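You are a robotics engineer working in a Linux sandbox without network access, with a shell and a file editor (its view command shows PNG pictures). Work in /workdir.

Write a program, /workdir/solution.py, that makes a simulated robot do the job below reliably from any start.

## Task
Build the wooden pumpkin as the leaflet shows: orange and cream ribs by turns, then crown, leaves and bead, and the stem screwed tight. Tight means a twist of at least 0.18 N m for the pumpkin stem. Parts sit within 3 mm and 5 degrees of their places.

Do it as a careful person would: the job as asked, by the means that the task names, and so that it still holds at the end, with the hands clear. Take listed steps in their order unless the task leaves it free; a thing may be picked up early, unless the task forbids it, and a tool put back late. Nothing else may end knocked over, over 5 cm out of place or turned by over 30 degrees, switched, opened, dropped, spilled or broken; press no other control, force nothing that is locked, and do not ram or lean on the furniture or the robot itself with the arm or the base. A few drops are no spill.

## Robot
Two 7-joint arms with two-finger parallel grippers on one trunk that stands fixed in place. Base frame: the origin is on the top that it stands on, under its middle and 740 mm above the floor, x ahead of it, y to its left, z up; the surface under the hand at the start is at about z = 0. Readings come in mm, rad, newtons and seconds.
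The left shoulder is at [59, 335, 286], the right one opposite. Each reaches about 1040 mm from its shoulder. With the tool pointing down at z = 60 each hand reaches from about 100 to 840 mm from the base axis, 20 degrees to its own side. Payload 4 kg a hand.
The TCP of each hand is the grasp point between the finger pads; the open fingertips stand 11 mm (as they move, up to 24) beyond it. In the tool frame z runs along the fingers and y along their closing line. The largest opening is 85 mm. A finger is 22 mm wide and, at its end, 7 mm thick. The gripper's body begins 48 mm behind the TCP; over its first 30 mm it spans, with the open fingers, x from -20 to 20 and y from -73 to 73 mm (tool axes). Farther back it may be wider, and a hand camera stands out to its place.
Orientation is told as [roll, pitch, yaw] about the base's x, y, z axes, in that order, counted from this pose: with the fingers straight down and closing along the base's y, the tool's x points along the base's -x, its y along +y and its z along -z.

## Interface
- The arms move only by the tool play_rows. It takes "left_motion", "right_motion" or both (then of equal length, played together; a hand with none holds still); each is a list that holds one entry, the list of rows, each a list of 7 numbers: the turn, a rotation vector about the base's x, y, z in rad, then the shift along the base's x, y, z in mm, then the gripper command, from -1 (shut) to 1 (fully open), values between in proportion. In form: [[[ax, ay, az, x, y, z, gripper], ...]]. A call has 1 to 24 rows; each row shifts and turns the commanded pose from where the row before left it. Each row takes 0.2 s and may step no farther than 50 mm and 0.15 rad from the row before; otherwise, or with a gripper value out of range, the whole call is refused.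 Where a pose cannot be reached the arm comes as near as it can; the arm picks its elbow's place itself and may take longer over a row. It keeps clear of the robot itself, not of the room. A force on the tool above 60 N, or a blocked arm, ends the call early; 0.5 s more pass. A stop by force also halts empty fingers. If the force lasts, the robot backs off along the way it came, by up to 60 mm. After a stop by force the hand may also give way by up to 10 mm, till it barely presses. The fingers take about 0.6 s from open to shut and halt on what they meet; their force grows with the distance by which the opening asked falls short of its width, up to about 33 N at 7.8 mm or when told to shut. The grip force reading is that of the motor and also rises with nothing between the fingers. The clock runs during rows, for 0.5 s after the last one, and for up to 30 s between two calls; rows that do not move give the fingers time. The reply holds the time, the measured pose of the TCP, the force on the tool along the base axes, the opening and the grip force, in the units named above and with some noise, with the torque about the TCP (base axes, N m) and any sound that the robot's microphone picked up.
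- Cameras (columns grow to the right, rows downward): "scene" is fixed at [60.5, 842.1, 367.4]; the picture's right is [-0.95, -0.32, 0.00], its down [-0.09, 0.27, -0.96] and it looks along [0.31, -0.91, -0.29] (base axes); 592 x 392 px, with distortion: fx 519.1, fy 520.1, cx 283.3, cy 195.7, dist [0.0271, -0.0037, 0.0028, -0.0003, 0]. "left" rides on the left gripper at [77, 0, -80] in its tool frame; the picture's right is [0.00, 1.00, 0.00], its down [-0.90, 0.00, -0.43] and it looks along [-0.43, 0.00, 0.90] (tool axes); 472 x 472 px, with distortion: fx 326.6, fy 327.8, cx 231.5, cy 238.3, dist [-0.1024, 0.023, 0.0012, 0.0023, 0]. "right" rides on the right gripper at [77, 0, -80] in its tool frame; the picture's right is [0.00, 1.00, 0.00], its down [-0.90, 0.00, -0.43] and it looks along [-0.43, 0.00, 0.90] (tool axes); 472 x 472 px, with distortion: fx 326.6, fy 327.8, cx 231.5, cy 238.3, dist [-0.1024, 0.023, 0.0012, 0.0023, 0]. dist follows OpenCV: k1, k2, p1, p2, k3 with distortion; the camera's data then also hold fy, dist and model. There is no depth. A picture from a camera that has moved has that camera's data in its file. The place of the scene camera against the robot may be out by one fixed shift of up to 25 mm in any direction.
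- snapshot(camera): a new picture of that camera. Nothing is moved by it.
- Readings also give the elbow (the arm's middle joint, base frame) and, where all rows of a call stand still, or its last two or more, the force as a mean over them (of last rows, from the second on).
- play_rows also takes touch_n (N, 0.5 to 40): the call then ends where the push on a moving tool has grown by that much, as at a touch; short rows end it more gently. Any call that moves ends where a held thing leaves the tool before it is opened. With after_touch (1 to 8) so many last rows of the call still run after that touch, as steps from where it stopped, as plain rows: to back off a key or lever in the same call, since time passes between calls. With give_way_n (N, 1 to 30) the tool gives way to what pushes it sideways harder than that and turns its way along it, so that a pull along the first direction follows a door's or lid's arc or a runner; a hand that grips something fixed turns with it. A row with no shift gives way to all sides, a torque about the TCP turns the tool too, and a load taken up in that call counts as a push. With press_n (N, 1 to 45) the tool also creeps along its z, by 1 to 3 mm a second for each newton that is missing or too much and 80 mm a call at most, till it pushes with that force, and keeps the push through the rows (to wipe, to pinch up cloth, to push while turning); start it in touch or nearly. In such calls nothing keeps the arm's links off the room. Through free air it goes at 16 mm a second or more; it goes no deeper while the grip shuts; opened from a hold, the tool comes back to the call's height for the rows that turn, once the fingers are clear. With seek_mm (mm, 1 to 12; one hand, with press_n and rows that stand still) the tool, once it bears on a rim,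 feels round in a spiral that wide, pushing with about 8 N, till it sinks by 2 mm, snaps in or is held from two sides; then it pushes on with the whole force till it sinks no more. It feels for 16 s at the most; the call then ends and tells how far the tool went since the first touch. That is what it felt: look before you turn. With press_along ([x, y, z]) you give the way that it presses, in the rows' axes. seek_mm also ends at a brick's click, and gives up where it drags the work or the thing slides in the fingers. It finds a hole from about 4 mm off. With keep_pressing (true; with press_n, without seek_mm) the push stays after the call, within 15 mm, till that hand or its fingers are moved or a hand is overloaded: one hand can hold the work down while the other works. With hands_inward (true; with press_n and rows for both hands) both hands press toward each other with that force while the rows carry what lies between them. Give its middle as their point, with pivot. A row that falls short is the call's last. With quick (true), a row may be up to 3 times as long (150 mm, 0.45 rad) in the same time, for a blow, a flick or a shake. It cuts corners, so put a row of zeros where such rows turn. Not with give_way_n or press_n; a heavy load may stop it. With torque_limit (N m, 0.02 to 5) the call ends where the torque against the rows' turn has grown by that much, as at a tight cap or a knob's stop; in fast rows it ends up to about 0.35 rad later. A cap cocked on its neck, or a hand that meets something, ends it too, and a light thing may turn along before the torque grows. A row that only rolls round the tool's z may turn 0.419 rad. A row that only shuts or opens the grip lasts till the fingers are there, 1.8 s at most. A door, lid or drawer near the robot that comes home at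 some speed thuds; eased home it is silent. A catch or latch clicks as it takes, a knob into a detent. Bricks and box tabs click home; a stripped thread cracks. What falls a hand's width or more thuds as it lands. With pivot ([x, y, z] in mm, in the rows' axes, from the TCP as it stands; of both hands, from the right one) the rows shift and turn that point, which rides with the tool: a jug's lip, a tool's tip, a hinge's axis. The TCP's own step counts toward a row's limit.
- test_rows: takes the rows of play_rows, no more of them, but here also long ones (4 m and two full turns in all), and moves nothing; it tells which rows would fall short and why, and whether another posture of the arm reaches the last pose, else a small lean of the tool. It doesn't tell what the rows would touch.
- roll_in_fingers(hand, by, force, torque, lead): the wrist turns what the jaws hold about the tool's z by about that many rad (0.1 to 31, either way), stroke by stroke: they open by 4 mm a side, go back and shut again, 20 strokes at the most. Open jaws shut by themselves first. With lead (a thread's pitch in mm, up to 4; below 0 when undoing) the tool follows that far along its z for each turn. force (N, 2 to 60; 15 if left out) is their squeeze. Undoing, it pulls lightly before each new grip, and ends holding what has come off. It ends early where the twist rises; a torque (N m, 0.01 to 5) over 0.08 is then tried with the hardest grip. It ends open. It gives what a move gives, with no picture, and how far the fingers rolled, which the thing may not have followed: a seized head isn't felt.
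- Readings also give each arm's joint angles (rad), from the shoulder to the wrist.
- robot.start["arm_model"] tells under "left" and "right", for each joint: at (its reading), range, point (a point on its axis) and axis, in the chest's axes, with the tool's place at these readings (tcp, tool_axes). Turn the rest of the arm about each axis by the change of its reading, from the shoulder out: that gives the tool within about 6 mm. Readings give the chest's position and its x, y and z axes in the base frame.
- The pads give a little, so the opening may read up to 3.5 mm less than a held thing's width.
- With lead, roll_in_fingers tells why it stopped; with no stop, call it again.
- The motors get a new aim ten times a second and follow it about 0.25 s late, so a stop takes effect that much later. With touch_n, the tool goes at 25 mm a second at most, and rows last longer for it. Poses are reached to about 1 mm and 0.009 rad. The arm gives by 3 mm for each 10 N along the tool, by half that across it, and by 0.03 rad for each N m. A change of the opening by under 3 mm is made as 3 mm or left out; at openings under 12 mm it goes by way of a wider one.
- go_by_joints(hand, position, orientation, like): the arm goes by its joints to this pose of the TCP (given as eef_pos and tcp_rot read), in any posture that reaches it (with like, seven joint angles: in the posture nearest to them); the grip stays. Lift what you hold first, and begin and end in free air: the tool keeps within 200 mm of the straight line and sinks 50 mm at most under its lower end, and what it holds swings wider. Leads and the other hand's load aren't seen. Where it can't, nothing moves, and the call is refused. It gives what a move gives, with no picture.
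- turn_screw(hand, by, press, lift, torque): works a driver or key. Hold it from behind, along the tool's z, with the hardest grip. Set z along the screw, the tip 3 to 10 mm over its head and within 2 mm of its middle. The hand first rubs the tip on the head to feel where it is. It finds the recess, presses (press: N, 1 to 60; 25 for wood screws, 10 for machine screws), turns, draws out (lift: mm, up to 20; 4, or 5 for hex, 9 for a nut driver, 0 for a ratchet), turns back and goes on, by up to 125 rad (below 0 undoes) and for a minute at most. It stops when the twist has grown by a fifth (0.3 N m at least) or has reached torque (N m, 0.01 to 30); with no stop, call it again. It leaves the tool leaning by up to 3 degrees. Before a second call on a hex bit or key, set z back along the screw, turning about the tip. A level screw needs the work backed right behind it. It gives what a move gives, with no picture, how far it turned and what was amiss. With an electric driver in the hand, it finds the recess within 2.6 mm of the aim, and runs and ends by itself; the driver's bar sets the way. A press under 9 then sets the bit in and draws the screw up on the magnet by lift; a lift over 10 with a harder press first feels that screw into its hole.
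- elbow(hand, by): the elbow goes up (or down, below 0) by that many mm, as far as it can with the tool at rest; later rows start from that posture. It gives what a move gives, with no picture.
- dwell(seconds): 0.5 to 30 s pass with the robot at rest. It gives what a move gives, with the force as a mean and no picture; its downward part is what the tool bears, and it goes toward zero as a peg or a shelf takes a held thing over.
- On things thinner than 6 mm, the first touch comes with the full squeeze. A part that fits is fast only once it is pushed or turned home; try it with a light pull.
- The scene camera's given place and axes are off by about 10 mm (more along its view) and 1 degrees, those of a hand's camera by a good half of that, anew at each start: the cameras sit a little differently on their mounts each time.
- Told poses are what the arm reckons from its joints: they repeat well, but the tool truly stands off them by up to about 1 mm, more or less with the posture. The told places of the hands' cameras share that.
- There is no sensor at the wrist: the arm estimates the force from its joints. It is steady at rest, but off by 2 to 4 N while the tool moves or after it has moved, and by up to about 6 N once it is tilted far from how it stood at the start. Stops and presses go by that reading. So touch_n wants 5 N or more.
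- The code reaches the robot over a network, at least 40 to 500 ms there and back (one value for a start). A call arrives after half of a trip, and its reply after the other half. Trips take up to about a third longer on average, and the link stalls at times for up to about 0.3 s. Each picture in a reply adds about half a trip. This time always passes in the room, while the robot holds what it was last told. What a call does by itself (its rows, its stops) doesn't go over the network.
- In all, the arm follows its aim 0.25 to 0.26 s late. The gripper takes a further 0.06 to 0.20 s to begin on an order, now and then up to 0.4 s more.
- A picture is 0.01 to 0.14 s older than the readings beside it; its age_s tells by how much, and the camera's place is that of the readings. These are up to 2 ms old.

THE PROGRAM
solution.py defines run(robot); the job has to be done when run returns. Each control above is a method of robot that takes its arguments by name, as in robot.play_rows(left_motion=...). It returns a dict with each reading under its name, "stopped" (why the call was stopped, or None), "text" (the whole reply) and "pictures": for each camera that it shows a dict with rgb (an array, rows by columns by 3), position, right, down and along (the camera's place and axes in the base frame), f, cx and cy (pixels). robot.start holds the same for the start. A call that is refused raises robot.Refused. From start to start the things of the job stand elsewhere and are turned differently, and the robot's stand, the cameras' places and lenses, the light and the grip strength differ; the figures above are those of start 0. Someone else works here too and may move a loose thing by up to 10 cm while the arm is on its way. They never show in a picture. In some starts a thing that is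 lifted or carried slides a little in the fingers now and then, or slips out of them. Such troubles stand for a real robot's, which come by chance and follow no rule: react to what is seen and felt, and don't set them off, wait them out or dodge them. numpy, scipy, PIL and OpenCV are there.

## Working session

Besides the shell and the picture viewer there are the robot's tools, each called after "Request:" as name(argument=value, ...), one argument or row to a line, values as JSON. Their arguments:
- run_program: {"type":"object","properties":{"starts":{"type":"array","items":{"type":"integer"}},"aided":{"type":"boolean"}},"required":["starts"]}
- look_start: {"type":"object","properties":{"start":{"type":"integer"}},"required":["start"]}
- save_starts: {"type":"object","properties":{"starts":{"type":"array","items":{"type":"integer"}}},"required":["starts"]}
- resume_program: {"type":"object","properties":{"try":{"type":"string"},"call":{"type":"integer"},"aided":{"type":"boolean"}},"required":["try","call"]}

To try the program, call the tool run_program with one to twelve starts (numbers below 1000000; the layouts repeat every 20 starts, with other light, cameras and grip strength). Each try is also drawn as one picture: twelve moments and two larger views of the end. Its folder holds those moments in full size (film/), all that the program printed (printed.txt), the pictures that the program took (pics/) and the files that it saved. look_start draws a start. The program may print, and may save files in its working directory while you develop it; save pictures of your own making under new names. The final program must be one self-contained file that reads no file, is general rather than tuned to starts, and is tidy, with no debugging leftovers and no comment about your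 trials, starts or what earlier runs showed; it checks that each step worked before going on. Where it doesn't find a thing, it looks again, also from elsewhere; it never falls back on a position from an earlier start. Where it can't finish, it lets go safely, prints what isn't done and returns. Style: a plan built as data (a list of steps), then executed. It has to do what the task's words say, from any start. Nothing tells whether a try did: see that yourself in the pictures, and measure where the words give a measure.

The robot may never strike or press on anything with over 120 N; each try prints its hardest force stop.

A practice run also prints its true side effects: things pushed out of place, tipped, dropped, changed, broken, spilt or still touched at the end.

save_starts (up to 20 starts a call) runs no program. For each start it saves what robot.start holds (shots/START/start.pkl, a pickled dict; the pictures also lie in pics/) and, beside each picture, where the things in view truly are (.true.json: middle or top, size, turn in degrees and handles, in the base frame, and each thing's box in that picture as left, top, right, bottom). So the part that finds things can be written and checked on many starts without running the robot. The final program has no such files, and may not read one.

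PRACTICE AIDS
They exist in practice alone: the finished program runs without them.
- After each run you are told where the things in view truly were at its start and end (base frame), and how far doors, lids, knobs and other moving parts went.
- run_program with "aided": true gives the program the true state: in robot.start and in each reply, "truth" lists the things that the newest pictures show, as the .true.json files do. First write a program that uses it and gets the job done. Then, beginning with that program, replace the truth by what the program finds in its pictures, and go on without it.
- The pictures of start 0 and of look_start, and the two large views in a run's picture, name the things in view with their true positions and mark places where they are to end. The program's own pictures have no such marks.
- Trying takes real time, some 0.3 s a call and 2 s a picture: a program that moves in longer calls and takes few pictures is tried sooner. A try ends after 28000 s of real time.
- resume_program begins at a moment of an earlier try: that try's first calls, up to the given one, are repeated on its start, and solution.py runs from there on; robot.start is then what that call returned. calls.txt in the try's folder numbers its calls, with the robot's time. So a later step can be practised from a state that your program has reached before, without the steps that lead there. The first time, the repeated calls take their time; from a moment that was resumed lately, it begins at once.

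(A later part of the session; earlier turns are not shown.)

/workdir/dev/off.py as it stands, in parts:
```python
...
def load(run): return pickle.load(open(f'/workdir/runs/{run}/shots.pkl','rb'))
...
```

Request:
run_program(
  starts=[304,305,306,307,308,309,310,311,312,313,314,315],
)

```text
start 304: the program ran to its end; ended at 1213 s after 718 calls; force stops 0; side effects: none; picture: runs/039_start304/film.png
truly, at the start (base frame, mm): pumpkin base middle [183.0, 16.0, 92.0], turned -127.0 degrees; orange rib middle [166.0, 232.0, 69.0], turned -90.0 degrees; orange rib middle [208.0, 232.0, 69.0], turned -90.0 degrees; orange rib middle [250.0, 232.0, 69.0], turned -90.0 degrees; orange rib middle [292.0, 232.0, 69.0], turned -90.0 degrees; orange rib middle [334.0, 232.0, 69.0], turned -90.0 degrees; cream rib middle [166.0, -233.0, 69.0], turned 90.0 degrees; cream rib middle [208.0, -233.0, 69.0], turned 90.0 degrees; cream rib middle [250.0, -233.0, 69.0], turned 90.0 degrees; cream rib middle [292.0, -233.0, 69.0], turned 90.0 degrees; cream rib middle [334.0, -233.0, 69.0], turned 90.0 degrees; large leaf middle [409.0, 397.0, 4.0], turned 100.0 degrees; small leaf middle [191.0, -358.0, 4.0], turned 79.0 degrees; wooden bead middle [247.0, -390.0, 7.0], turned -179.0 degrees; pumpkin stem middle [342.0, -374.0, 12.0], turned 14.0 degrees; leaflet middle [541.0, -91.0, 133.0], turned -84.0 degrees
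truly, at the end (base frame, mm): pumpkin base middle [226.0, 16.0, 92.0], turned -141.0 degrees; orange rib middle [283.0, 18.0, 79.0], turned 3.0 degrees; orange rib middle [246.0, -37.0, 79.0], turned -69.0 degrees; orange rib middle [182.0, -20.0, 79.0], turned -141.0 degrees; orange rib middle [178.0, 47.0, 79.0], turned 147.0 degrees; orange rib middle [242.0, 71.0, 79.0], turned 74.0 degrees; cream rib middle [169.0, 13.0, 79.0], turned -177.0 degrees; cream rib middle [211.0, -39.0, 79.0], turned -105.0 degrees; cream rib middle [271.0, 51.0, 79.0], turned 39.0 degrees; cream rib middle [206.0, 69.0, 79.0], turned 110.0 degrees; cream rib middle [274.0, -15.0, 79.0], turned -33.0 degrees; crown disc middle [226.0, 15.0, 140.0], turned 75.0 degrees; large leaf middle [253.0, 11.0, 150.0], turned -8.0 degrees; small leaf middle [217.0, 31.0, 158.0], turned 123.0 degrees; wooden bead middle [226.0, 15.0, 169.0], turned 137.0 degrees; pumpkin stem middle [226.0, 16.0, 198.0], turned -173.0 degrees

start 305: the program ran to its end; ended at 1132 s after 621 calls; force stops 0; side effects: none; picture: runs/039_start305/film.png
truly, at the start (base frame, mm): pumpkin base middle [318.0, 281.0, 92.0], turned -7.0 degrees; orange rib middle [166.0, 532.0, 69.0], turned -90.0 degrees; orange rib middle [208.0, 532.0, 69.0], turned -90.0 degrees; orange rib middle [250.0, 532.0, 69.0], turned -90.0 degrees; orange rib middle [292.0, 532.0, 69.0], turned -90.0 degrees; orange rib middle [334.0, 532.0, 69.0], turned -90.0 degrees; cream rib middle [208.0, 67.0, 69.0], turned 90.0 degrees; cream rib middle [250.0, 67.0, 69.0], turned 90.0 degrees; cream rib middle [292.0, 67.0, 69.0], turned 90.0 degrees; cream rib middle [334.0, 67.0, 69.0], turned 90.0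 degrees; crown disc middle [198.0, 718.0, 6.0], turned 34.0 degrees; large leaf middle [346.0, 840.0, 4.0], turned -7.0 degrees; small leaf middle [102.0, 38.0, 4.0], turned 98.0 degrees; wooden bead middle [206.0, -123.0, 7.0], turned 172.0 degrees; pumpkin stem middle [232.0, -195.0, 12.0], turned 23.0 degrees; leaflet middle [522.0, 235.0, 133.0], turned -90.0 degrees
truly, at the end (base frame, mm): pumpkin base middle [316.0, 282.0, 92.0], turned -12.0 degrees; orange rib middle [368.0, 304.0, 79.0], turned 24.0 degrees; orange rib middle [353.0, 239.0, 79.0], turned -48.0 degrees; orange rib middle [287.0, 233.0, 79.0], turned -121.0 degrees; orange rib middle [310.0, 338.0, 79.0], turned 96.0 degrees; orange rib middle [260.0, 294.0, 79.0], turned 168.0 degrees; cream rib middle [264.0, 259.0, 79.0], turned -156.0 degrees; cream rib middle [278.0, 324.0, 79.0], turned 132.0 degrees; cream rib middle [345.0, 331.0, 79.0], turned 60.0 degrees; cream rib middle [322.0, 225.0, 79.0], turned -84.0 degrees; cream rib middle [371.0, 269.0, 79.0], turned -12.0 degrees; crown disc middle [316.0, 281.0, 140.0], turned 55.0 degrees; large leaf middle [299.0, 261.0, 150.0], turned -131.0 degrees; small leaf middle [334.0, 282.0, 158.0], turned 0.0 degrees; wooden bead middle [316.0, 282.0, 169.0], turned -135.0 degrees; pumpkin stem middle [316.0, 282.0, 198.0], turned 171.0 degrees

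start 306: the program ran to its end; ended at 1055 s after 613 calls; force stops 0; side effects: none; picture: runs/039_start306/film.png
truly, at the start (base frame, mm): pumpkin base middle [377.0, -98.0, 92.0], turned -37.0 degrees; orange rib middle [167.0, -134.0, 69.0], turned 0.0 degrees; orange rib middle [167.0, -92.0, 69.0], turned 0.0 degrees; orange rib middle [167.0, -50.0, 69.0], turned 0.0 degrees; orange rib middle [167.0, -8.0, 69.0], turned 0.0 degrees; orange rib middle [167.0, 34.0, 69.0], turned 0.0 degrees; cream rib middle [633.0, -134.0, 69.0], turned 180.0 degrees; cream rib middle [633.0, -92.0, 69.0], turned 180.0 degrees; cream rib middle [633.0, -50.0, 69.0], turned 180.0 degrees; cream rib middle [633.0, -8.0, 69.0], turned 180.0 degrees; cream rib middle [633.0, 34.0, 69.0], turned 180.0 degrees; crown disc middle [109.0, 168.0, 6.0], turned 111.0 degrees; large leaf middle [1.0, -114.0, 4.0], turned -166.0 degrees; small leaf middle [813.0, -240.0, 4.0], turned 142.0 degrees; wooden bead middle [757.0, 72.0, 7.0], turned -78.0 degrees; pumpkin stem middle [892.0, -31.0, 12.0], turned -38.0 degrees
truly, at the end (base frame, mm): pumpkin base middle [374.0, -98.0, 92.0], turned -41.0 degrees; orange rib middle [352.0, -150.0, 79.0], turned -113.0 degrees; orange rib middle [362.0, -42.0, 79.0], turned 102.0 degrees; orange rib middle [417.0, -135.0, 79.0], turned -41.0 degrees; orange rib middle [317.0, -93.0, 79.0], turned 175.0 degrees; orange rib middle [423.0, -69.0, 79.0], turned 31.0 degrees; cream rib middle [325.0, -127.0, 79.0], turned -149.0 degrees; cream rib middle [387.0, -153.0, 79.0], turned -77.0 degrees; cream rib middle [431.0, -103.0, 79.0], turned -5.0 degrees; cream rib middle [331.0, -61.0, 79.0], turned 139.0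 degrees; cream rib middle [396.0, -46.0, 79.0], turned 67.0 degrees; crown disc middle [374.0, -98.0, 140.0], turned 63.0 degrees; large leaf middle [373.0, -72.0, 150.0], turned 92.0 degrees; small leaf middle [360.0, -111.0, 158.0], turned -139.0 degrees; wooden bead middle [374.0, -98.0, 169.0], turned 118.0 degrees; pumpkin stem middle [374.0, -98.0, 198.0], turned 162.0 degrees

start 307: the program ran to its end; ended at 1419 s after 763 calls; force stops 0; side effects: none; picture: runs/039_start307/film.png
truly, at the start (base frame, mm): pumpkin base middle [258.0, -360.0, 92.0], turned 146.0 degrees; orange rib middle [165.0, -142.0, 69.0], turned -45.0 degrees; orange rib middle [195.0, -113.0, 69.0], turned -45.0 degrees; orange rib middle [224.0, -83.0, 69.0], turned -45.0 degrees; orange rib middle [254.0, -53.0, 69.0], turned -45.0 degrees; orange rib middle [284.0, -24.0, 69.0], turned -45.0 degrees; cream rib middle [494.0, -471.0, 69.0], turned 135.0 degrees; cream rib middle [524.0, -442.0, 69.0], turned 135.0 degrees; cream rib middle [553.0, -412.0, 69.0], turned 135.0 degrees; cream rib middle [583.0, -382.0, 69.0], turned 135.0 degrees; cream rib middle [613.0, -353.0, 69.0], turned 135.0 degrees; crown disc middle [-50.0, -176.0, 6.0], turned 94.0 degrees; small leaf middle [481.0, -678.0, 4.0], turned -79.0 degrees; wooden bead middle [717.0, -542.0, 7.0], turned 45.0 degrees; pumpkin stem middle [773.0, -450.0, 12.0], turned 158.0 degrees; leaflet middle [511.0, -18.0, 133.0], turned -53.0 degrees
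truly, at the end (base frame, mm): pumpkin base middle [258.0, -360.0, 92.0], turned 139.0 degrees; orange rib middle [306.0, -330.0, 79.0], turned 31.0 degrees; orange rib middle [301.0, -397.0, 79.0], turned -41.0 degrees; orange rib middle [235.0, -412.0, 79.0], turned -113.0 degrees; orange rib middle [245.0, -305.0, 79.0], turned 103.0 degrees; orange rib middle [201.0, -355.0, 79.0], turned 175.0 degrees; cream rib middle [215.0, -323.0, 79.0], turned 139.0 degrees; cream rib middle [209.0, -389.0, 79.0], turned -149.0 degrees; cream rib middle [280.0, -308.0, 79.0], turned 67.0 degrees; cream rib middle [270.0, -416.0, 79.0], turned -77.0 degrees; cream rib middle [314.0, -365.0, 79.0], turned -5.0 degrees; crown disc middle [258.0, -360.0, 140.0], turned -177.0 degrees; large leaf middle [283.0, -350.0, 150.0], turned 20.0 degrees; small leaf middle [242.0, -350.0, 158.0], turned 151.0 degrees; wooden bead middle [258.0, -359.0, 169.0], turned -89.0 degrees; pumpkin stem middle [258.0, -360.0, 198.0], turned 69.0 degrees

start 308: the program ran to its end; ended at 1383 s after 767 calls; force stops 0; side effects: none; picture: runs/039_start308/film.png
truly, at the start (base frame, mm): pumpkin base middle [251.0, 271.0, 92.0], turned -45.0 degrees; orange rib middle [216.0, 532.0, 69.0], turned -90.0 degrees; orange rib middle [258.0, 532.0, 69.0], turned -90.0 degrees; orange rib middle [300.0, 532.0, 69.0], turned -90.0 degrees; orange rib middle [342.0, 532.0, 69.0], turned -90.0 degrees; orange rib middle [384.0, 532.0, 69.0], turned -90.0 degrees; cream rib middle [216.0, 67.0, 69.0], turned 90.0 degrees; cream rib middle [258.0, 67.0, 69.0], turned 90.0 degrees; cream rib middle [300.0, 67.0, 69.0], turned 90.0 degrees; cream rib middle [342.0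, 67.0, 69.0], turned 90.0 degrees; cream rib middle [384.0, 67.0, 69.0], turned 90.0 degrees; large leaf middle [360.0, 689.0, 4.0], turned 160.0 degrees; small leaf middle [271.0, -147.0, 4.0], turned -136.0 degrees; wooden bead middle [309.0, -73.0, 7.0], turned 87.0 degrees; pumpkin stem middle [475.0, -162.0, 12.0], turned -108.0 degrees; leaflet middle [608.0, 288.0, 133.0], turned -85.0 degrees
truly, at the end (base frame, mm): pumpkin base middle [253.0, 270.0, 92.0], turned -48.0 degrees; orange rib middle [309.0, 258.0, 79.0], turned -12.0 degrees; orange rib middle [259.0, 213.0, 79.0], turned -84.0 degrees; orange rib middle [281.0, 319.0, 79.0], turned 60.0 degrees; orange rib middle [201.0, 246.0, 79.0], turned -155.0 degrees; orange rib middle [215.0, 312.0, 79.0], turned 132.0 degrees; cream rib middle [197.0, 281.0, 79.0], turned 168.0 degrees; cream rib middle [246.0, 326.0, 79.0], turned 97.0 degrees; cream rib middle [225.0, 220.0, 79.0], turned -120.0 degrees; cream rib middle [305.0, 293.0, 79.0], turned 24.0 degrees; cream rib middle [291.0, 228.0, 79.0], turned -48.0 degrees; crown disc middle [253.0, 270.0, 140.0], turned -6.0 degrees; large leaf middle [239.0, 292.0, 150.0], turned 122.0 degrees; small leaf middle [247.0, 252.0, 158.0], turned -107.0 degrees; wooden bead middle [253.0, 269.0, 169.0], turned 59.0 degrees; pumpkin stem middle [253.0, 270.0, 198.0], turned -173.0 degrees

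start 309: the program ran to its end; ended at 1270 s after 723 calls; force stops 0; side effects: none; picture: runs/039_start309/film.png
truly, at the start (base frame, mm): pumpkin base middle [217.0, 350.0, 92.0], turned -42.0 degrees; orange rib middle [216.0, 532.0, 69.0], turned -90.0 degrees; orange rib middle [258.0, 532.0, 69.0], turned -90.0 degrees; orange rib middle [300.0, 532.0, 69.0], turned -90.0 degrees; orange rib middle [342.0, 532.0, 69.0], turned -90.0 degrees; orange rib middle [384.0, 532.0, 69.0], turned -90.0 degrees; cream rib middle [216.0, 67.0, 69.0], turned 90.0 degrees; cream rib middle [258.0, 67.0, 69.0], turned 90.0 degrees; cream rib middle [300.0, 67.0, 69.0], turned 90.0 degrees; cream rib middle [342.0, 67.0, 69.0], turned 90.0 degrees; cream rib middle [384.0, 67.0, 69.0], turned 90.0 degrees; crown disc middle [90.0, 570.0, 6.0], turned 99.0 degrees; large leaf middle [228.0, 668.0, 4.0], turned 93.0 degrees; small leaf middle [92.0, 109.0, 4.0], turned -101.0 degrees; wooden bead middle [432.0, 115.0, 7.0], turned 33.0 degrees; pumpkin stem middle [191.0, -114.0, 12.0], turned -176.0 degrees
truly, at the end (base frame, mm): pumpkin base middle [255.0, 371.0, 92.0], turned -39.0 degrees; orange rib middle [311.0, 368.0, 79.0], turned -3.0 degrees; orange rib middle [275.0, 425.0, 79.0], turned 68.0 degrees; orange rib middle [269.0, 316.0, 79.0], turned -75.0 degrees; orange rib middle [210.0, 407.0, 79.0], turned 141.0 degrees; orange rib middle [207.0, 340.0, 79.0], turned -147.0 degrees; cream rib middle [198.0, 374.0, 79.0], turned 177.0 degrees; cream rib middle [234.0, 318.0, 79.0], turned -111.0 degrees; cream rib middle [240.0, 426.0, 79.0], turned 105.0 degrees; cream rib middle [302.0, 402.0, 79.0], turned 33.0 degrees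; cream rib middle [299.0, 336.0, 79.0], turned -39.0 degrees; crown disc middle [254.0, 371.0, 140.0], turned 64.0 degrees; large leaf middle [281.0, 365.0, 150.0], turned -13.0 degrees; small leaf middle [247.0, 387.0, 158.0], turned 115.0 degrees; wooden bead middle [254.0, 370.0, 169.0], turned 74.0 degrees; pumpkin stem middle [255.0, 371.0, 198.0], turned 87.0 degrees

start 310: the program ran to its end; ended at 1064 s after 626 calls; force stops 0; side effects: none; picture: runs/039_start310/film.png
truly, at the start (base frame, mm): pumpkin base middle [377.0, 270.0, 92.0], turned 102.0 degrees; orange rib middle [494.0, 471.0, 69.0], turned -135.0 degrees; orange rib middle [524.0, 442.0, 69.0], turned -135.0 degrees; orange rib middle [553.0, 412.0, 69.0], turned -135.0 degrees; orange rib middle [583.0, 382.0, 69.0], turned -135.0 degrees; orange rib middle [613.0, 353.0, 69.0], turned -135.0 degrees; cream rib middle [165.0, 142.0, 69.0], turned 45.0 degrees; cream rib middle [195.0, 113.0, 69.0], turned 45.0 degrees; cream rib middle [224.0, 83.0, 69.0], turned 45.0 degrees; cream rib middle [254.0, 53.0, 69.0], turned 45.0 degrees; cream rib middle [284.0, 24.0, 69.0], turned 45.0 degrees; crown disc middle [416.0, 595.0, 6.0], turned 125.0 degrees; large leaf middle [711.0, 507.0, 4.0], turned -121.0 degrees; small leaf middle [78.0, 62.0, 4.0], turned -15.0 degrees; leaflet middle [592.0, 67.0, 133.0], turned -139.0 degrees
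truly, at the end (base frame, mm): pumpkin base middle [377.0, 270.0, 92.0], turned 96.0 degrees; orange rib middle [432.0, 258.0, 79.0], turned -12.0 degrees; orange rib middle [383.0, 214.0, 79.0], turned -84.0 degrees; orange rib middle [406.0, 319.0, 79.0], turned 60.0 degrees; orange rib middle [325.0, 247.0, 79.0], turned -156.0 degrees; orange rib middle [339.0, 313.0, 79.0], turned 131.0 degrees; cream rib middle [321.0, 282.0, 79.0], turned 168.0 degrees; cream rib middle [348.0, 221.0, 79.0], turned -120.0 degrees; cream rib middle [371.0, 327.0, 79.0], turned 96.0 degrees; cream rib middle [429.0, 293.0, 79.0], turned 24.0 degrees; cream rib middle [415.0, 228.0, 79.0], turned -48.0 degrees; crown disc middle [376.0, 270.0, 140.0], turned 66.0 degrees; large leaf middle [351.0, 264.0, 150.0], turned -168.0 degrees; small leaf middle [392.0, 259.0, 158.0], turned -36.0 degrees; wooden bead middle [376.0, 269.0, 169.0], turned 43.0 degrees; pumpkin stem middle [377.0, 270.0, 198.0], turned 52.0 degrees

start 311: the program ran to its end; ended at 1181 s after 644 calls; force stops 0; side effects: none; picture: runs/039_start311/film.png
truly, at the start (base frame, mm): pumpkin base middle [176.0, 59.0, 92.0], turned 177.0 degrees; orange rib middle [216.0, 283.0, 69.0], turned -90.0 degrees; orange rib middle [258.0, 283.0, 69.0], turned -90.0 degrees; orange rib middle [300.0, 283.0, 69.0], turned -90.0 degrees; orange rib middle [342.0, 283.0, 69.0], turned -90.0 degrees; orange rib middle [384.0, 283.0, 69.0], turned -90.0 degrees; cream rib middle [216.0, -183.0, 69.0], turned 90.0 degrees; cream rib middle [258.0, -183.0, 69.0], turned 90.0 degrees; cream rib middle [300.0, -183.0, 69.0], turned 90.0 degrees; cream rib middle [342.0, -183.0, 69.0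], turned 90.0 degrees; cream rib middle [384.0, -183.0, 69.0], turned 90.0 degrees; crown disc middle [226.0, 459.0, 6.0], turned 161.0 degrees; large leaf middle [451.0, 450.0, 4.0], turned -175.0 degrees; small leaf middle [213.0, -307.0, 4.0], turned 165.0 degrees; wooden bead middle [353.0, -296.0, 7.0], turned 67.0 degrees; pumpkin stem middle [348.0, -374.0, 12.0], turned -108.0 degrees
truly, at the end (base frame, mm): pumpkin base middle [178.0, 58.0, 92.0], turned 172.0 degrees; orange rib middle [229.0, 85.0, 79.0], turned 28.0 degrees; orange rib middle [219.0, 18.0, 79.0], turned -44.0 degrees; orange rib middle [154.0, 6.0, 79.0], turned -116.0 degrees; orange rib middle [122.0, 65.0, 79.0], turned 172.0 degrees; orange rib middle [168.0, 114.0, 79.0], turned 100.0 degrees; cream rib middle [128.0, 31.0, 79.0], turned -152.0 degrees; cream rib middle [203.0, 109.0, 79.0], turned 64.0 degrees; cream rib middle [188.0, 2.0, 79.0], turned -80.0 degrees; cream rib middle [137.0, 97.0, 79.0], turned 137.0 degrees; cream rib middle [235.0, 50.0, 79.0], turned -8.0 degrees; crown disc middle [179.0, 57.0, 140.0], turned 145.0 degrees; large leaf middle [178.0, 84.0, 150.0], turned 90.0 degrees; small leaf middle [165.0, 46.0, 158.0], turned -140.0 degrees; wooden bead middle [179.0, 58.0, 169.0], turned 92.0 degrees; pumpkin stem middle [178.0, 58.0, 198.0], turned 88.0 degrees

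start 312: the program ran to its end; ended at 1132 s after 660 calls; force stops 0; side effects: none; picture: runs/039_start312/film.png
truly, at the start (base frame, mm): pumpkin base middle [315.0, -209.0, 92.0], turned -56.0 degrees; orange rib middle [216.0, 82.0, 69.0], turned -90.0 degrees; orange rib middle [258.0, 82.0, 69.0], turned -90.0 degrees; orange rib middle [300.0, 82.0, 69.0], turned -90.0 degrees; orange rib middle [342.0, 82.0, 69.0], turned -90.0 degrees; orange rib middle [384.0, 82.0, 69.0], turned -90.0 degrees; cream rib middle [216.0, -383.0, 69.0], turned 90.0 degrees; cream rib middle [258.0, -383.0, 69.0], turned 90.0 degrees; cream rib middle [300.0, -383.0, 69.0], turned 90.0 degrees; cream rib middle [342.0, -383.0, 69.0], turned 90.0 degrees; cream rib middle [384.0, -383.0, 69.0], turned 90.0 degrees; crown disc middle [410.0, 218.0, 6.0], turned 104.0 degrees; small leaf middle [231.0, -676.0, 4.0], turned -66.0 degrees; wooden bead middle [423.0, -464.0, 7.0], turned 127.0 degrees; pumpkin stem middle [397.0, -707.0, 12.0], turned -124.0 degrees; leaflet middle [564.0, -93.0, 133.0], turned -85.0 degrees
truly, at the end (base frame, mm): pumpkin base middle [313.0, -209.0, 92.0], turned -64.0 degrees; orange rib middle [323.0, -153.0, 79.0], turned 80.0 degrees; orange rib middle [370.0, -201.0, 79.0], turned 8.0 degrees; orange rib middle [339.0, -260.0, 79.0], turned -63.0 degrees; orange rib middle [263.0, -182.0, 79.0], turned 152.0 degrees; orange rib middle [273.0, -249.0, 79.0], turned -136.0 degrees; cream rib middle [257.0, -217.0, 79.0], turned -172.0 degrees; cream rib middle [304.0, -265.0, 79.0], turned -100.0 degrees; cream rib middle [288.0, -158.0, 79.0], turned 116.0 degrees; cream rib middle [364.0, -235.0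, 79.0], turned -27.0 degrees; cream rib middle [354.0, -169.0, 79.0], turned 44.0 degrees; crown disc middle [314.0, -209.0, 140.0], turned 124.0 degrees; large leaf middle [293.0, -193.0, 150.0], turned 141.0 degrees; small leaf middle [315.0, -228.0, 158.0], turned -88.0 degrees; wooden bead middle [314.0, -209.0, 169.0], turned 115.0 degrees; pumpkin stem middle [313.0, -209.0, 198.0], turned -20.0 degrees

start 313: the program ran to its end; ended at 1162 s after 608 calls; force stops 0; side effects: none; picture: runs/039_start313/film.png
truly, at the start (base frame, mm): pumpkin base middle [333.0, 344.0, 92.0], turned -54.0 degrees; orange rib middle [216.0, 532.0, 69.0], turned -90.0 degrees; orange rib middle [258.0, 532.0, 69.0], turned -90.0 degrees; orange rib middle [300.0, 532.0, 69.0], turned -90.0 degrees; orange rib middle [342.0, 532.0, 69.0], turned -90.0 degrees; orange rib middle [384.0, 532.0, 69.0], turned -90.0 degrees; cream rib middle [216.0, 67.0, 69.0], turned 90.0 degrees; cream rib middle [258.0, 67.0, 69.0], turned 90.0 degrees; cream rib middle [300.0, 67.0, 69.0], turned 90.0 degrees; cream rib middle [342.0, 67.0, 69.0], turned 90.0 degrees; cream rib middle [384.0, 67.0, 69.0], turned 90.0 degrees; crown disc middle [168.0, 713.0, 6.0], turned -146.0 degrees; large leaf middle [344.0, 667.0, 4.0], turned -123.0 degrees; small leaf middle [211.0, -125.0, 4.0], turned -99.0 degrees; wooden bead middle [279.0, -69.0, 7.0], turned 43.0 degrees; pumpkin stem middle [372.0, -192.0, 12.0], turned 152.0 degrees
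truly, at the end (base frame, mm): pumpkin base middle [333.0, 346.0, 92.0], turned -62.0 degrees; orange rib middle [389.0, 357.0, 79.0], turned 10.0 degrees; orange rib middle [360.0, 296.0, 79.0], turned -62.0 degrees; orange rib middle [341.0, 403.0, 79.0], turned 82.0 degrees; orange rib middle [294.0, 305.0, 79.0], turned -134.0 degrees; orange rib middle [282.0, 371.0, 79.0], turned 154.0 degrees; cream rib middle [277.0, 336.0, 79.0], turned -170.0 degrees; cream rib middle [306.0, 396.0, 79.0], turned 118.0 degrees; cream rib middle [325.0, 290.0, 79.0], turned -98.0 degrees; cream rib middle [373.0, 387.0, 79.0], turned 46.0 degrees; cream rib middle [385.0, 322.0, 79.0], turned -26.0 degrees; crown disc middle [333.0, 347.0, 140.0], turned -120.0 degrees; large leaf middle [311.0, 332.0, 150.0], turned -144.0 degrees; small leaf middle [351.0, 343.0, 158.0], turned -15.0 degrees; wooden bead middle [333.0, 347.0, 169.0], turned 97.0 degrees; pumpkin stem middle [333.0, 346.0, 198.0], turned 176.0 degrees

start 314: the program ran to its end; ended at 1759 s after 867 calls; force stops 0; side effects: none; picture: runs/039_start314/film.png
truly, at the start (base frame, mm): pumpkin base middle [236.0, 42.0, 92.0], turned -177.0 degrees; orange rib middle [216.0, 282.0, 69.0], turned -90.0 degrees; orange rib middle [258.0, 282.0, 69.0], turned -90.0 degrees; orange rib middle [300.0, 282.0, 69.0], turned -90.0 degrees; orange rib middle [342.0, 282.0, 69.0], turned -90.0 degrees; orange rib middle [384.0, 282.0, 69.0], turned -90.0 degrees; cream rib middle [216.0, -183.0, 69.0], turned 90.0 degrees; cream rib middle [258.0, -183.0, 69.0], turned 90.0 degrees; cream rib middle [300.0, -183.0, 69.0], turned 90.0 degrees; cream rib middle [342.0, -183.0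, 69.0], turned 90.0 degrees; cream rib middle [384.0, -183.0, 69.0], turned 90.0 degrees; crown disc middle [317.0, 169.0, 6.0], turned -96.0 degrees; large leaf middle [338.0, 463.0, 4.0], turned 65.0 degrees; small leaf middle [198.0, -289.0, 4.0], turned 25.0 degrees; wooden bead middle [400.0, -327.0, 7.0], turned -114.0 degrees; pumpkin stem middle [232.0, -443.0, 12.0], turned 112.0 degrees
truly, at the end (base frame, mm): pumpkin base middle [236.0, 45.0, 92.0], turned 179.0 degrees; orange rib middle [282.0, 78.0, 79.0], turned 35.0 degrees; orange rib middle [281.0, 11.0, 79.0], turned -37.0 degrees; orange rib middle [179.0, 46.0, 79.0], turned 179.0 degrees; orange rib middle [217.0, -9.0, 79.0], turned -109.0 degrees; orange rib middle [219.0, 99.0, 79.0], turned 107.0 degrees; cream rib middle [254.0, 99.0, 79.0], turned 71.0 degrees; cream rib middle [292.0, 44.0, 79.0], turned -1.0 degrees; cream rib middle [189.0, 13.0, 79.0], turned -145.0 degrees; cream rib middle [252.0, -10.0, 79.0], turned -73.0 degrees; cream rib middle [190.0, 79.0, 79.0], turned 143.0 degrees; crown disc middle [235.0, 45.0, 140.0], turned -89.0 degrees; large leaf middle [260.0, 57.0, 150.0], turned 25.0 degrees; small leaf middle [218.0, 53.0, 158.0], turned 155.0 degrees; wooden bead middle [235.0, 45.0, 169.0], turned -140.0 degrees; pumpkin stem middle [236.0, 45.0, 198.0], turned -11.0 degrees

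start 315: the program ran to its end; ended at 1224 s after 592 calls; force stops 0; side effects: none; picture: runs/039_start315/film.png
truly, at the start (base frame, mm): pumpkin base middle [427.0, -320.0, 92.0], turned 30.0 degrees; orange rib middle [165.0, -142.0, 69.0], turned -45.0 degrees; orange rib middle [195.0, -113.0, 69.0], turned -45.0 degrees; orange rib middle [224.0, -83.0, 69.0], turned -45.0 degrees; orange rib middle [254.0, -53.0, 69.0], turned -45.0 degrees; orange rib middle [284.0, -24.0, 69.0], turned -45.0 degrees; cream rib middle [494.0, -471.0, 69.0], turned 135.0 degrees; cream rib middle [524.0, -442.0, 69.0], turned 135.0 degrees; cream rib middle [553.0, -412.0, 69.0], turned 135.0 degrees; cream rib middle [583.0, -382.0, 69.0], turned 135.0 degrees; cream rib middle [613.0, -352.0, 69.0], turned 135.0 degrees; crown disc middle [41.0, -110.0, 6.0], turned 63.0 degrees; small leaf middle [557.0, -623.0, 4.0], turned -121.0 degrees; wooden bead middle [612.0, -561.0, 7.0], turned 67.0 degrees; pumpkin stem middle [767.0, -584.0, 12.0], turned -118.0 degrees; leaflet middle [555.0, 49.0, 133.0], turned -35.0 degrees
truly, at the end (base frame, mm): pumpkin base middle [429.0, -322.0, 92.0], turned 24.0 degrees; orange rib middle [377.0, -345.0, 79.0], turned -156.0 degrees; orange rib middle [457.0, -273.0, 79.0], turned 61.0 degrees; orange rib middle [436.0, -378.0, 79.0], turned -83.0 degrees; orange rib middle [485.0, -333.0, 79.0], turned -12.0 degrees; orange rib middle [391.0, -280.0, 79.0], turned 133.0 degrees; cream rib middle [373.0, -310.0, 79.0], turned 168.0 degrees; cream rib middle [401.0, -371.0, 79.0], turned -119.0 degrees; cream rib middle [468.0, -364.0, 79.0], turned -48.0 degrees; cream rib middle [481.0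, -299.0, 79.0], turned 24.0 degrees; cream rib middle [423.0, -265.0, 79.0], turned 97.0 degrees; crown disc middle [430.0, -321.0, 140.0], turned -166.0 degrees; large leaf middle [404.0, -328.0, 150.0], turned -166.0 degrees; small leaf middle [445.0, -333.0, 158.0], turned -35.0 degrees; wooden bead middle [430.0, -322.0, 169.0], turned 91.0 degrees; pumpkin stem middle [429.0, -322.0, 198.0], turned 144.0 degrees
```

```bash
cd /workdir; cmp solution.py dev/final_039.py && cmp solution.py runs/039_start315/solution.py && echo same; cat > dev/eps.py <<'EOF'
import sys,glob,json,os,numpy as np,cv2
ims=[]
for run in sorted(glob.glob('/workdir/runs/039_*')):
    F=sorted(glob.glob(run+'/pics/*.json'),key=lambda f:int(os.path.basename(f).split('_')[0])); T=[]
    for f in F:
        d=json.load(open(f)); v=np.array(d['along'])-0.15*np.array(d['down']); v/=np.linalg.norm(v)
        T.append([np.array(d['position'])+k*v for k in (400,480)])
    eps=[]
    for i in range(22,len(F)-1):
        for a in T[i]:
            if -12<a[2]<25 and any(np.linalg.norm(a-b)<14 for b in T[i+1]) and (not eps or i>eps[-1]+1): eps.append(i)
    print(run[-3:],os.path.getsize(run+'/printed.txt'),len(F),[os.path.basename(F[i])[:-5] for i in eps])
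    for i in eps:
        for j in (i-1,i):
            im=cv2.resize(cv2.imread(F[j][:-5]+'.png'),(300,300),interpolation=cv2.INTER_AREA); cv2.putText(im,run[-3:]+' '+os.path.basename(F[j])[:-5],(4,16),0,.55,(0,255,255),2); ims.append(im)
while len(ims)%6: ims.append(ims[0]*0)
cv2.imwrite('/tmp/eps.png',np.vstack([np.hstack(ims[i:i+6]) for i in range(0,len(ims),6)]))
EOF
python dev/eps.py; python - <<'EOF'
# base yaw, one orange rib, large leaf, small leaf (from the end reports)
R={304:(3,-8,123),305:(24,-131,0),306:(-113,92,-139),307:(31,20,151),308:(-12,122,-107),309:(-3,-13,115),310:(-12,-168,-36),311:(28,90,-140),312:(80,141,-88),313:(10,-144,-15),314:(35,25,155),315:(-156,-166,-35)}
for s,(o,l,m) in R.items():
    e=(l-o-206+36)%72-36; print(s,'large off',e,'small off',(m-(l-e)-131+180)%360-180)
EOF
```

```text
same
304 0 127 ['260_left', '629_right']
305 0 109 ['485_left', '595_left']
306 0 107 []
307 0 129 ['631_right', '657_right']
308 0 130 ['600_left']
309 0 124 ['500_left']
310 0 114 ['470_right']
311 0 113 ['583_right', '614_right']
312 0 113 []
313 0 107 []
314 0 150 ['542_right', '737_right', '769_right']
315 0 104 []
304 large off -1 small off -1
305 large off -1 small off -1
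306 large off -1 small off -3
307 large off -1 small off -1
308 large off 0 small off 0
309 large off 0 small off -3
310 large off -2 small off -1
311 large off 0 small off -1
312 large off -1 small off -1
313 large off 0 small off -2
314 large off 0 small off -1
315 large off 0 small off 0
```

View /tmp/eps.png

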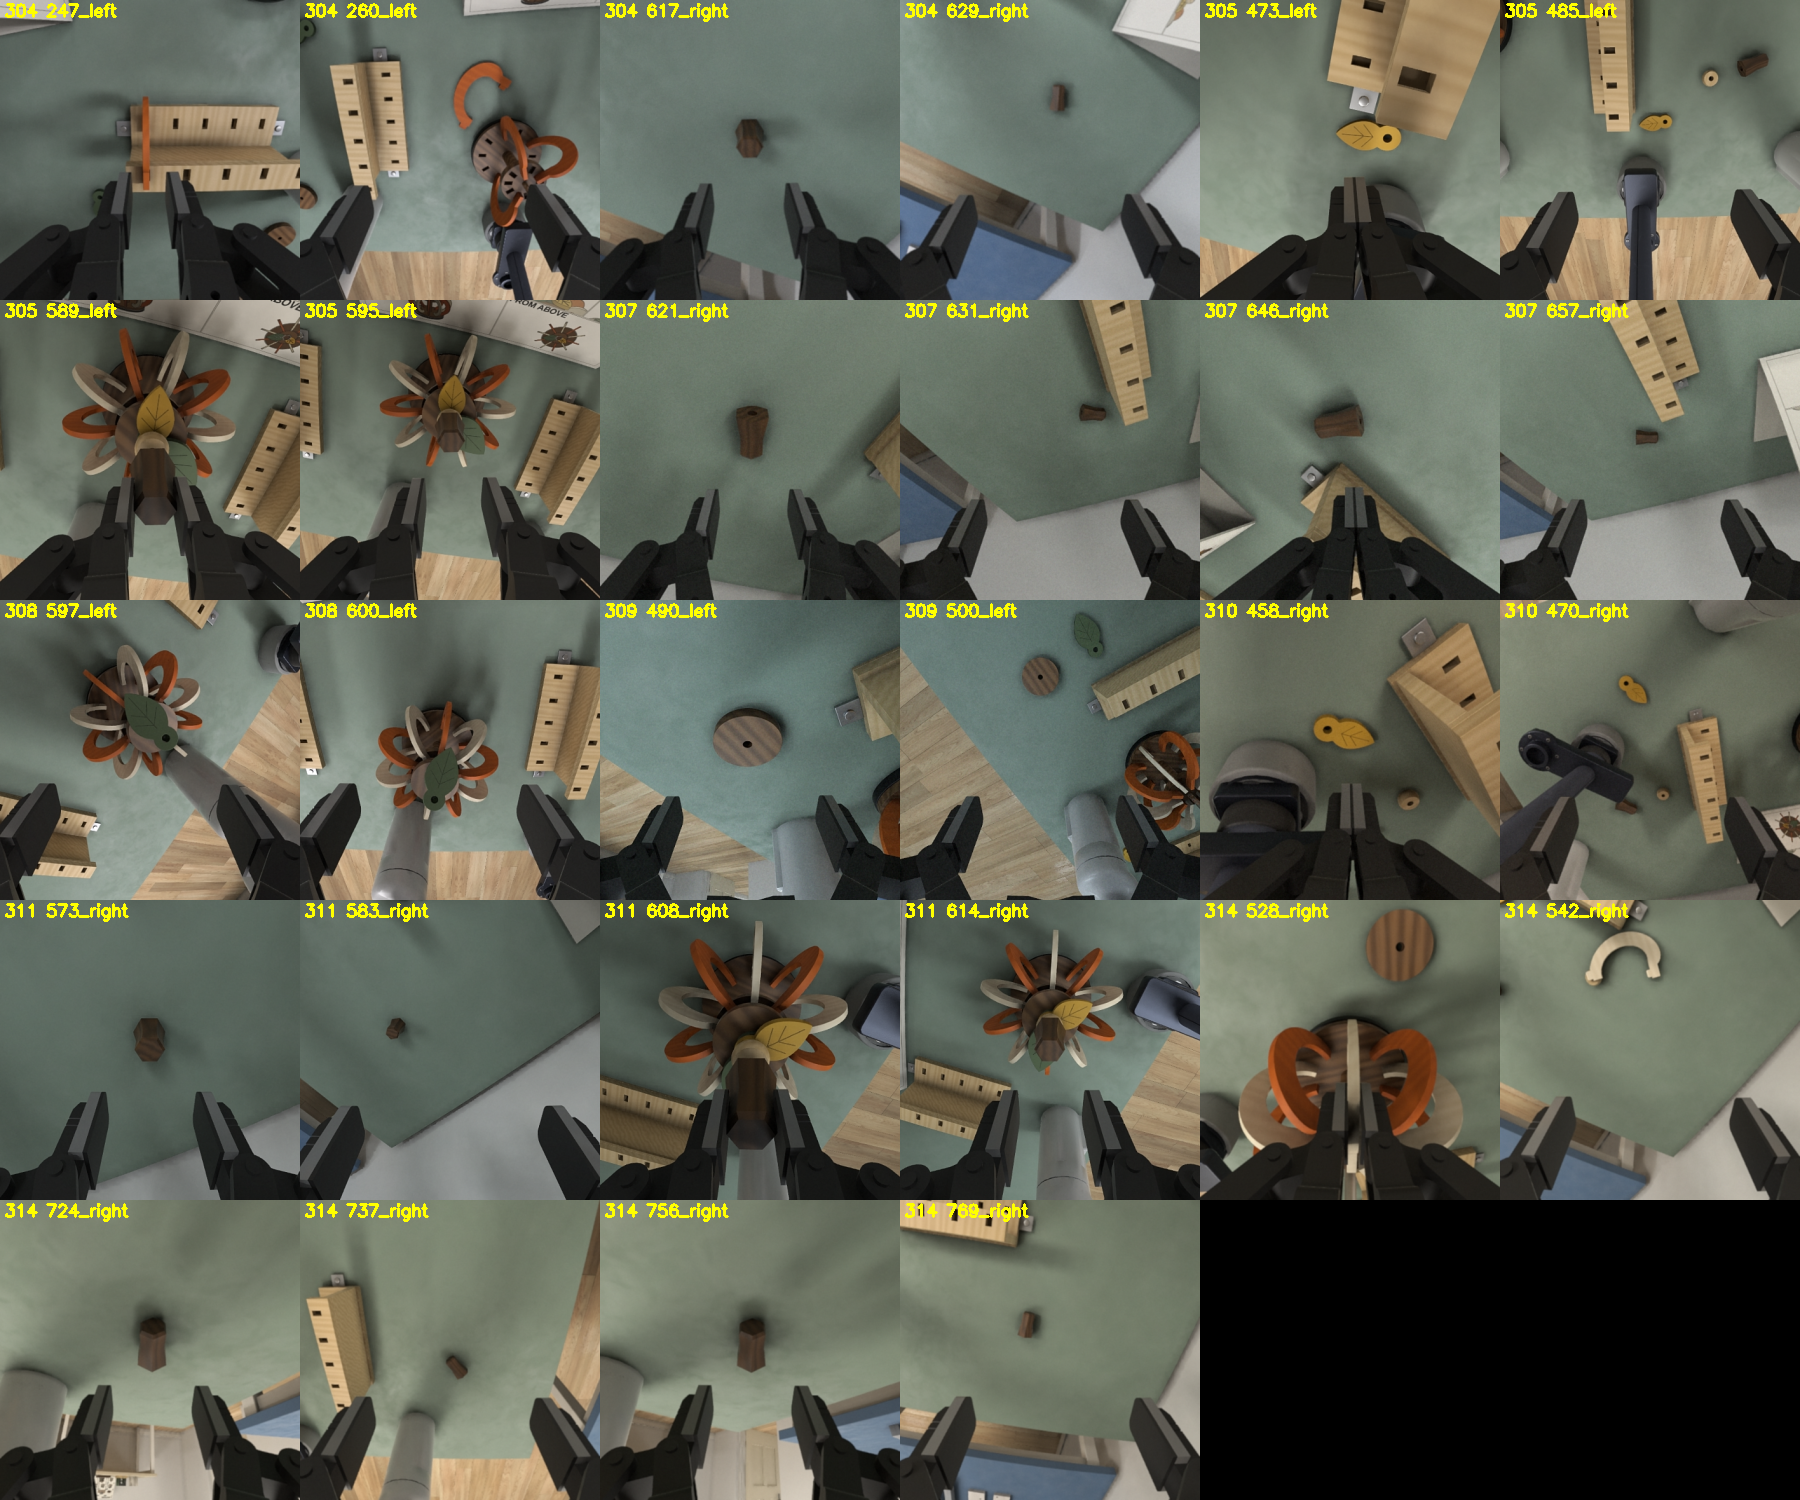

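```bash
cd /workdir; python -m py_compile solution.py && wc -l solution.py; sed -n 1,32p solution.py; echo ---; grep -nEi "\blog\(|checkpoint|truth|pickle|open\(|imread|imwrite|time\.|debug|trial|start [0-9]|\brun [0-9]|TODO" solution.py; echo ---; grep -n "print(" solution.py; python - <<'EOF'
import ast,re
src=open('/workdir/solution.py').read(); t=ast.parse(src); names=set()
for n in ast.walk(t):
    if isinstance(n,(ast.FunctionDef,ast.ClassDef)): names.add(n.name)
    if isinstance(n,(ast.Import,ast.ImportFrom)): names|={a.asname or a.name for a in n.names}
for n in t.body:
    if isinstance(n,ast.Assign): names|={x.id for g in n.targets for x in ast.walk(g) if isinstance(x,ast.Name)}
print('unused:',[n for n in names if len(re.findall(r'\b'+n+r'\b',src))<2])
EOF
cmp solution.py runs/039_start304/solution.py && echo "identical to the tested file"
```

```text
2448 solution.py
"""Builds the wooden pumpkin: ribs by turns, then crown, leaves, bead and the stem screwed tight.

All lengths are in mm, all poses are 4 x 4 matrices in the robot's base frame.
"""
import itertools
from collections import namedtuple
from contextlib import suppress
from copy import copy
from functools import lru_cache, partial

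import cv2
import numpy as np
from numpy import radians
from numpy.linalg import inv, norm
from scipy.interpolate import CubicSpline
from scipy.ndimage import gaussian_filter, gaussian_filter1d, map_coordinates
from scipy.optimize import least_squares
from scipy.sparse.csgraph import dijkstra
from scipy.spatial.transform import Rotation


class Failed(Exception):
    """Something that was tried did not work."""


class NoWay(Failed):
    """There is no way to do something."""


class Lost(Failed):
    """A thing is not where it was thought to be."""

---
535:    red, green, blue = np.log(view.blurred() + 4).transpose(2, 0, 1)
2414:    """Takes these steps; one that is already done, and still holds, takes no time."""
---
2440:        print(f"Stopped: {reason}.")
2441:        print("Not done:", ", ".join(f"{step.action.__name__} {step.part}" for step in PLAN[done:]))
unused: []
identical to the tested file
```

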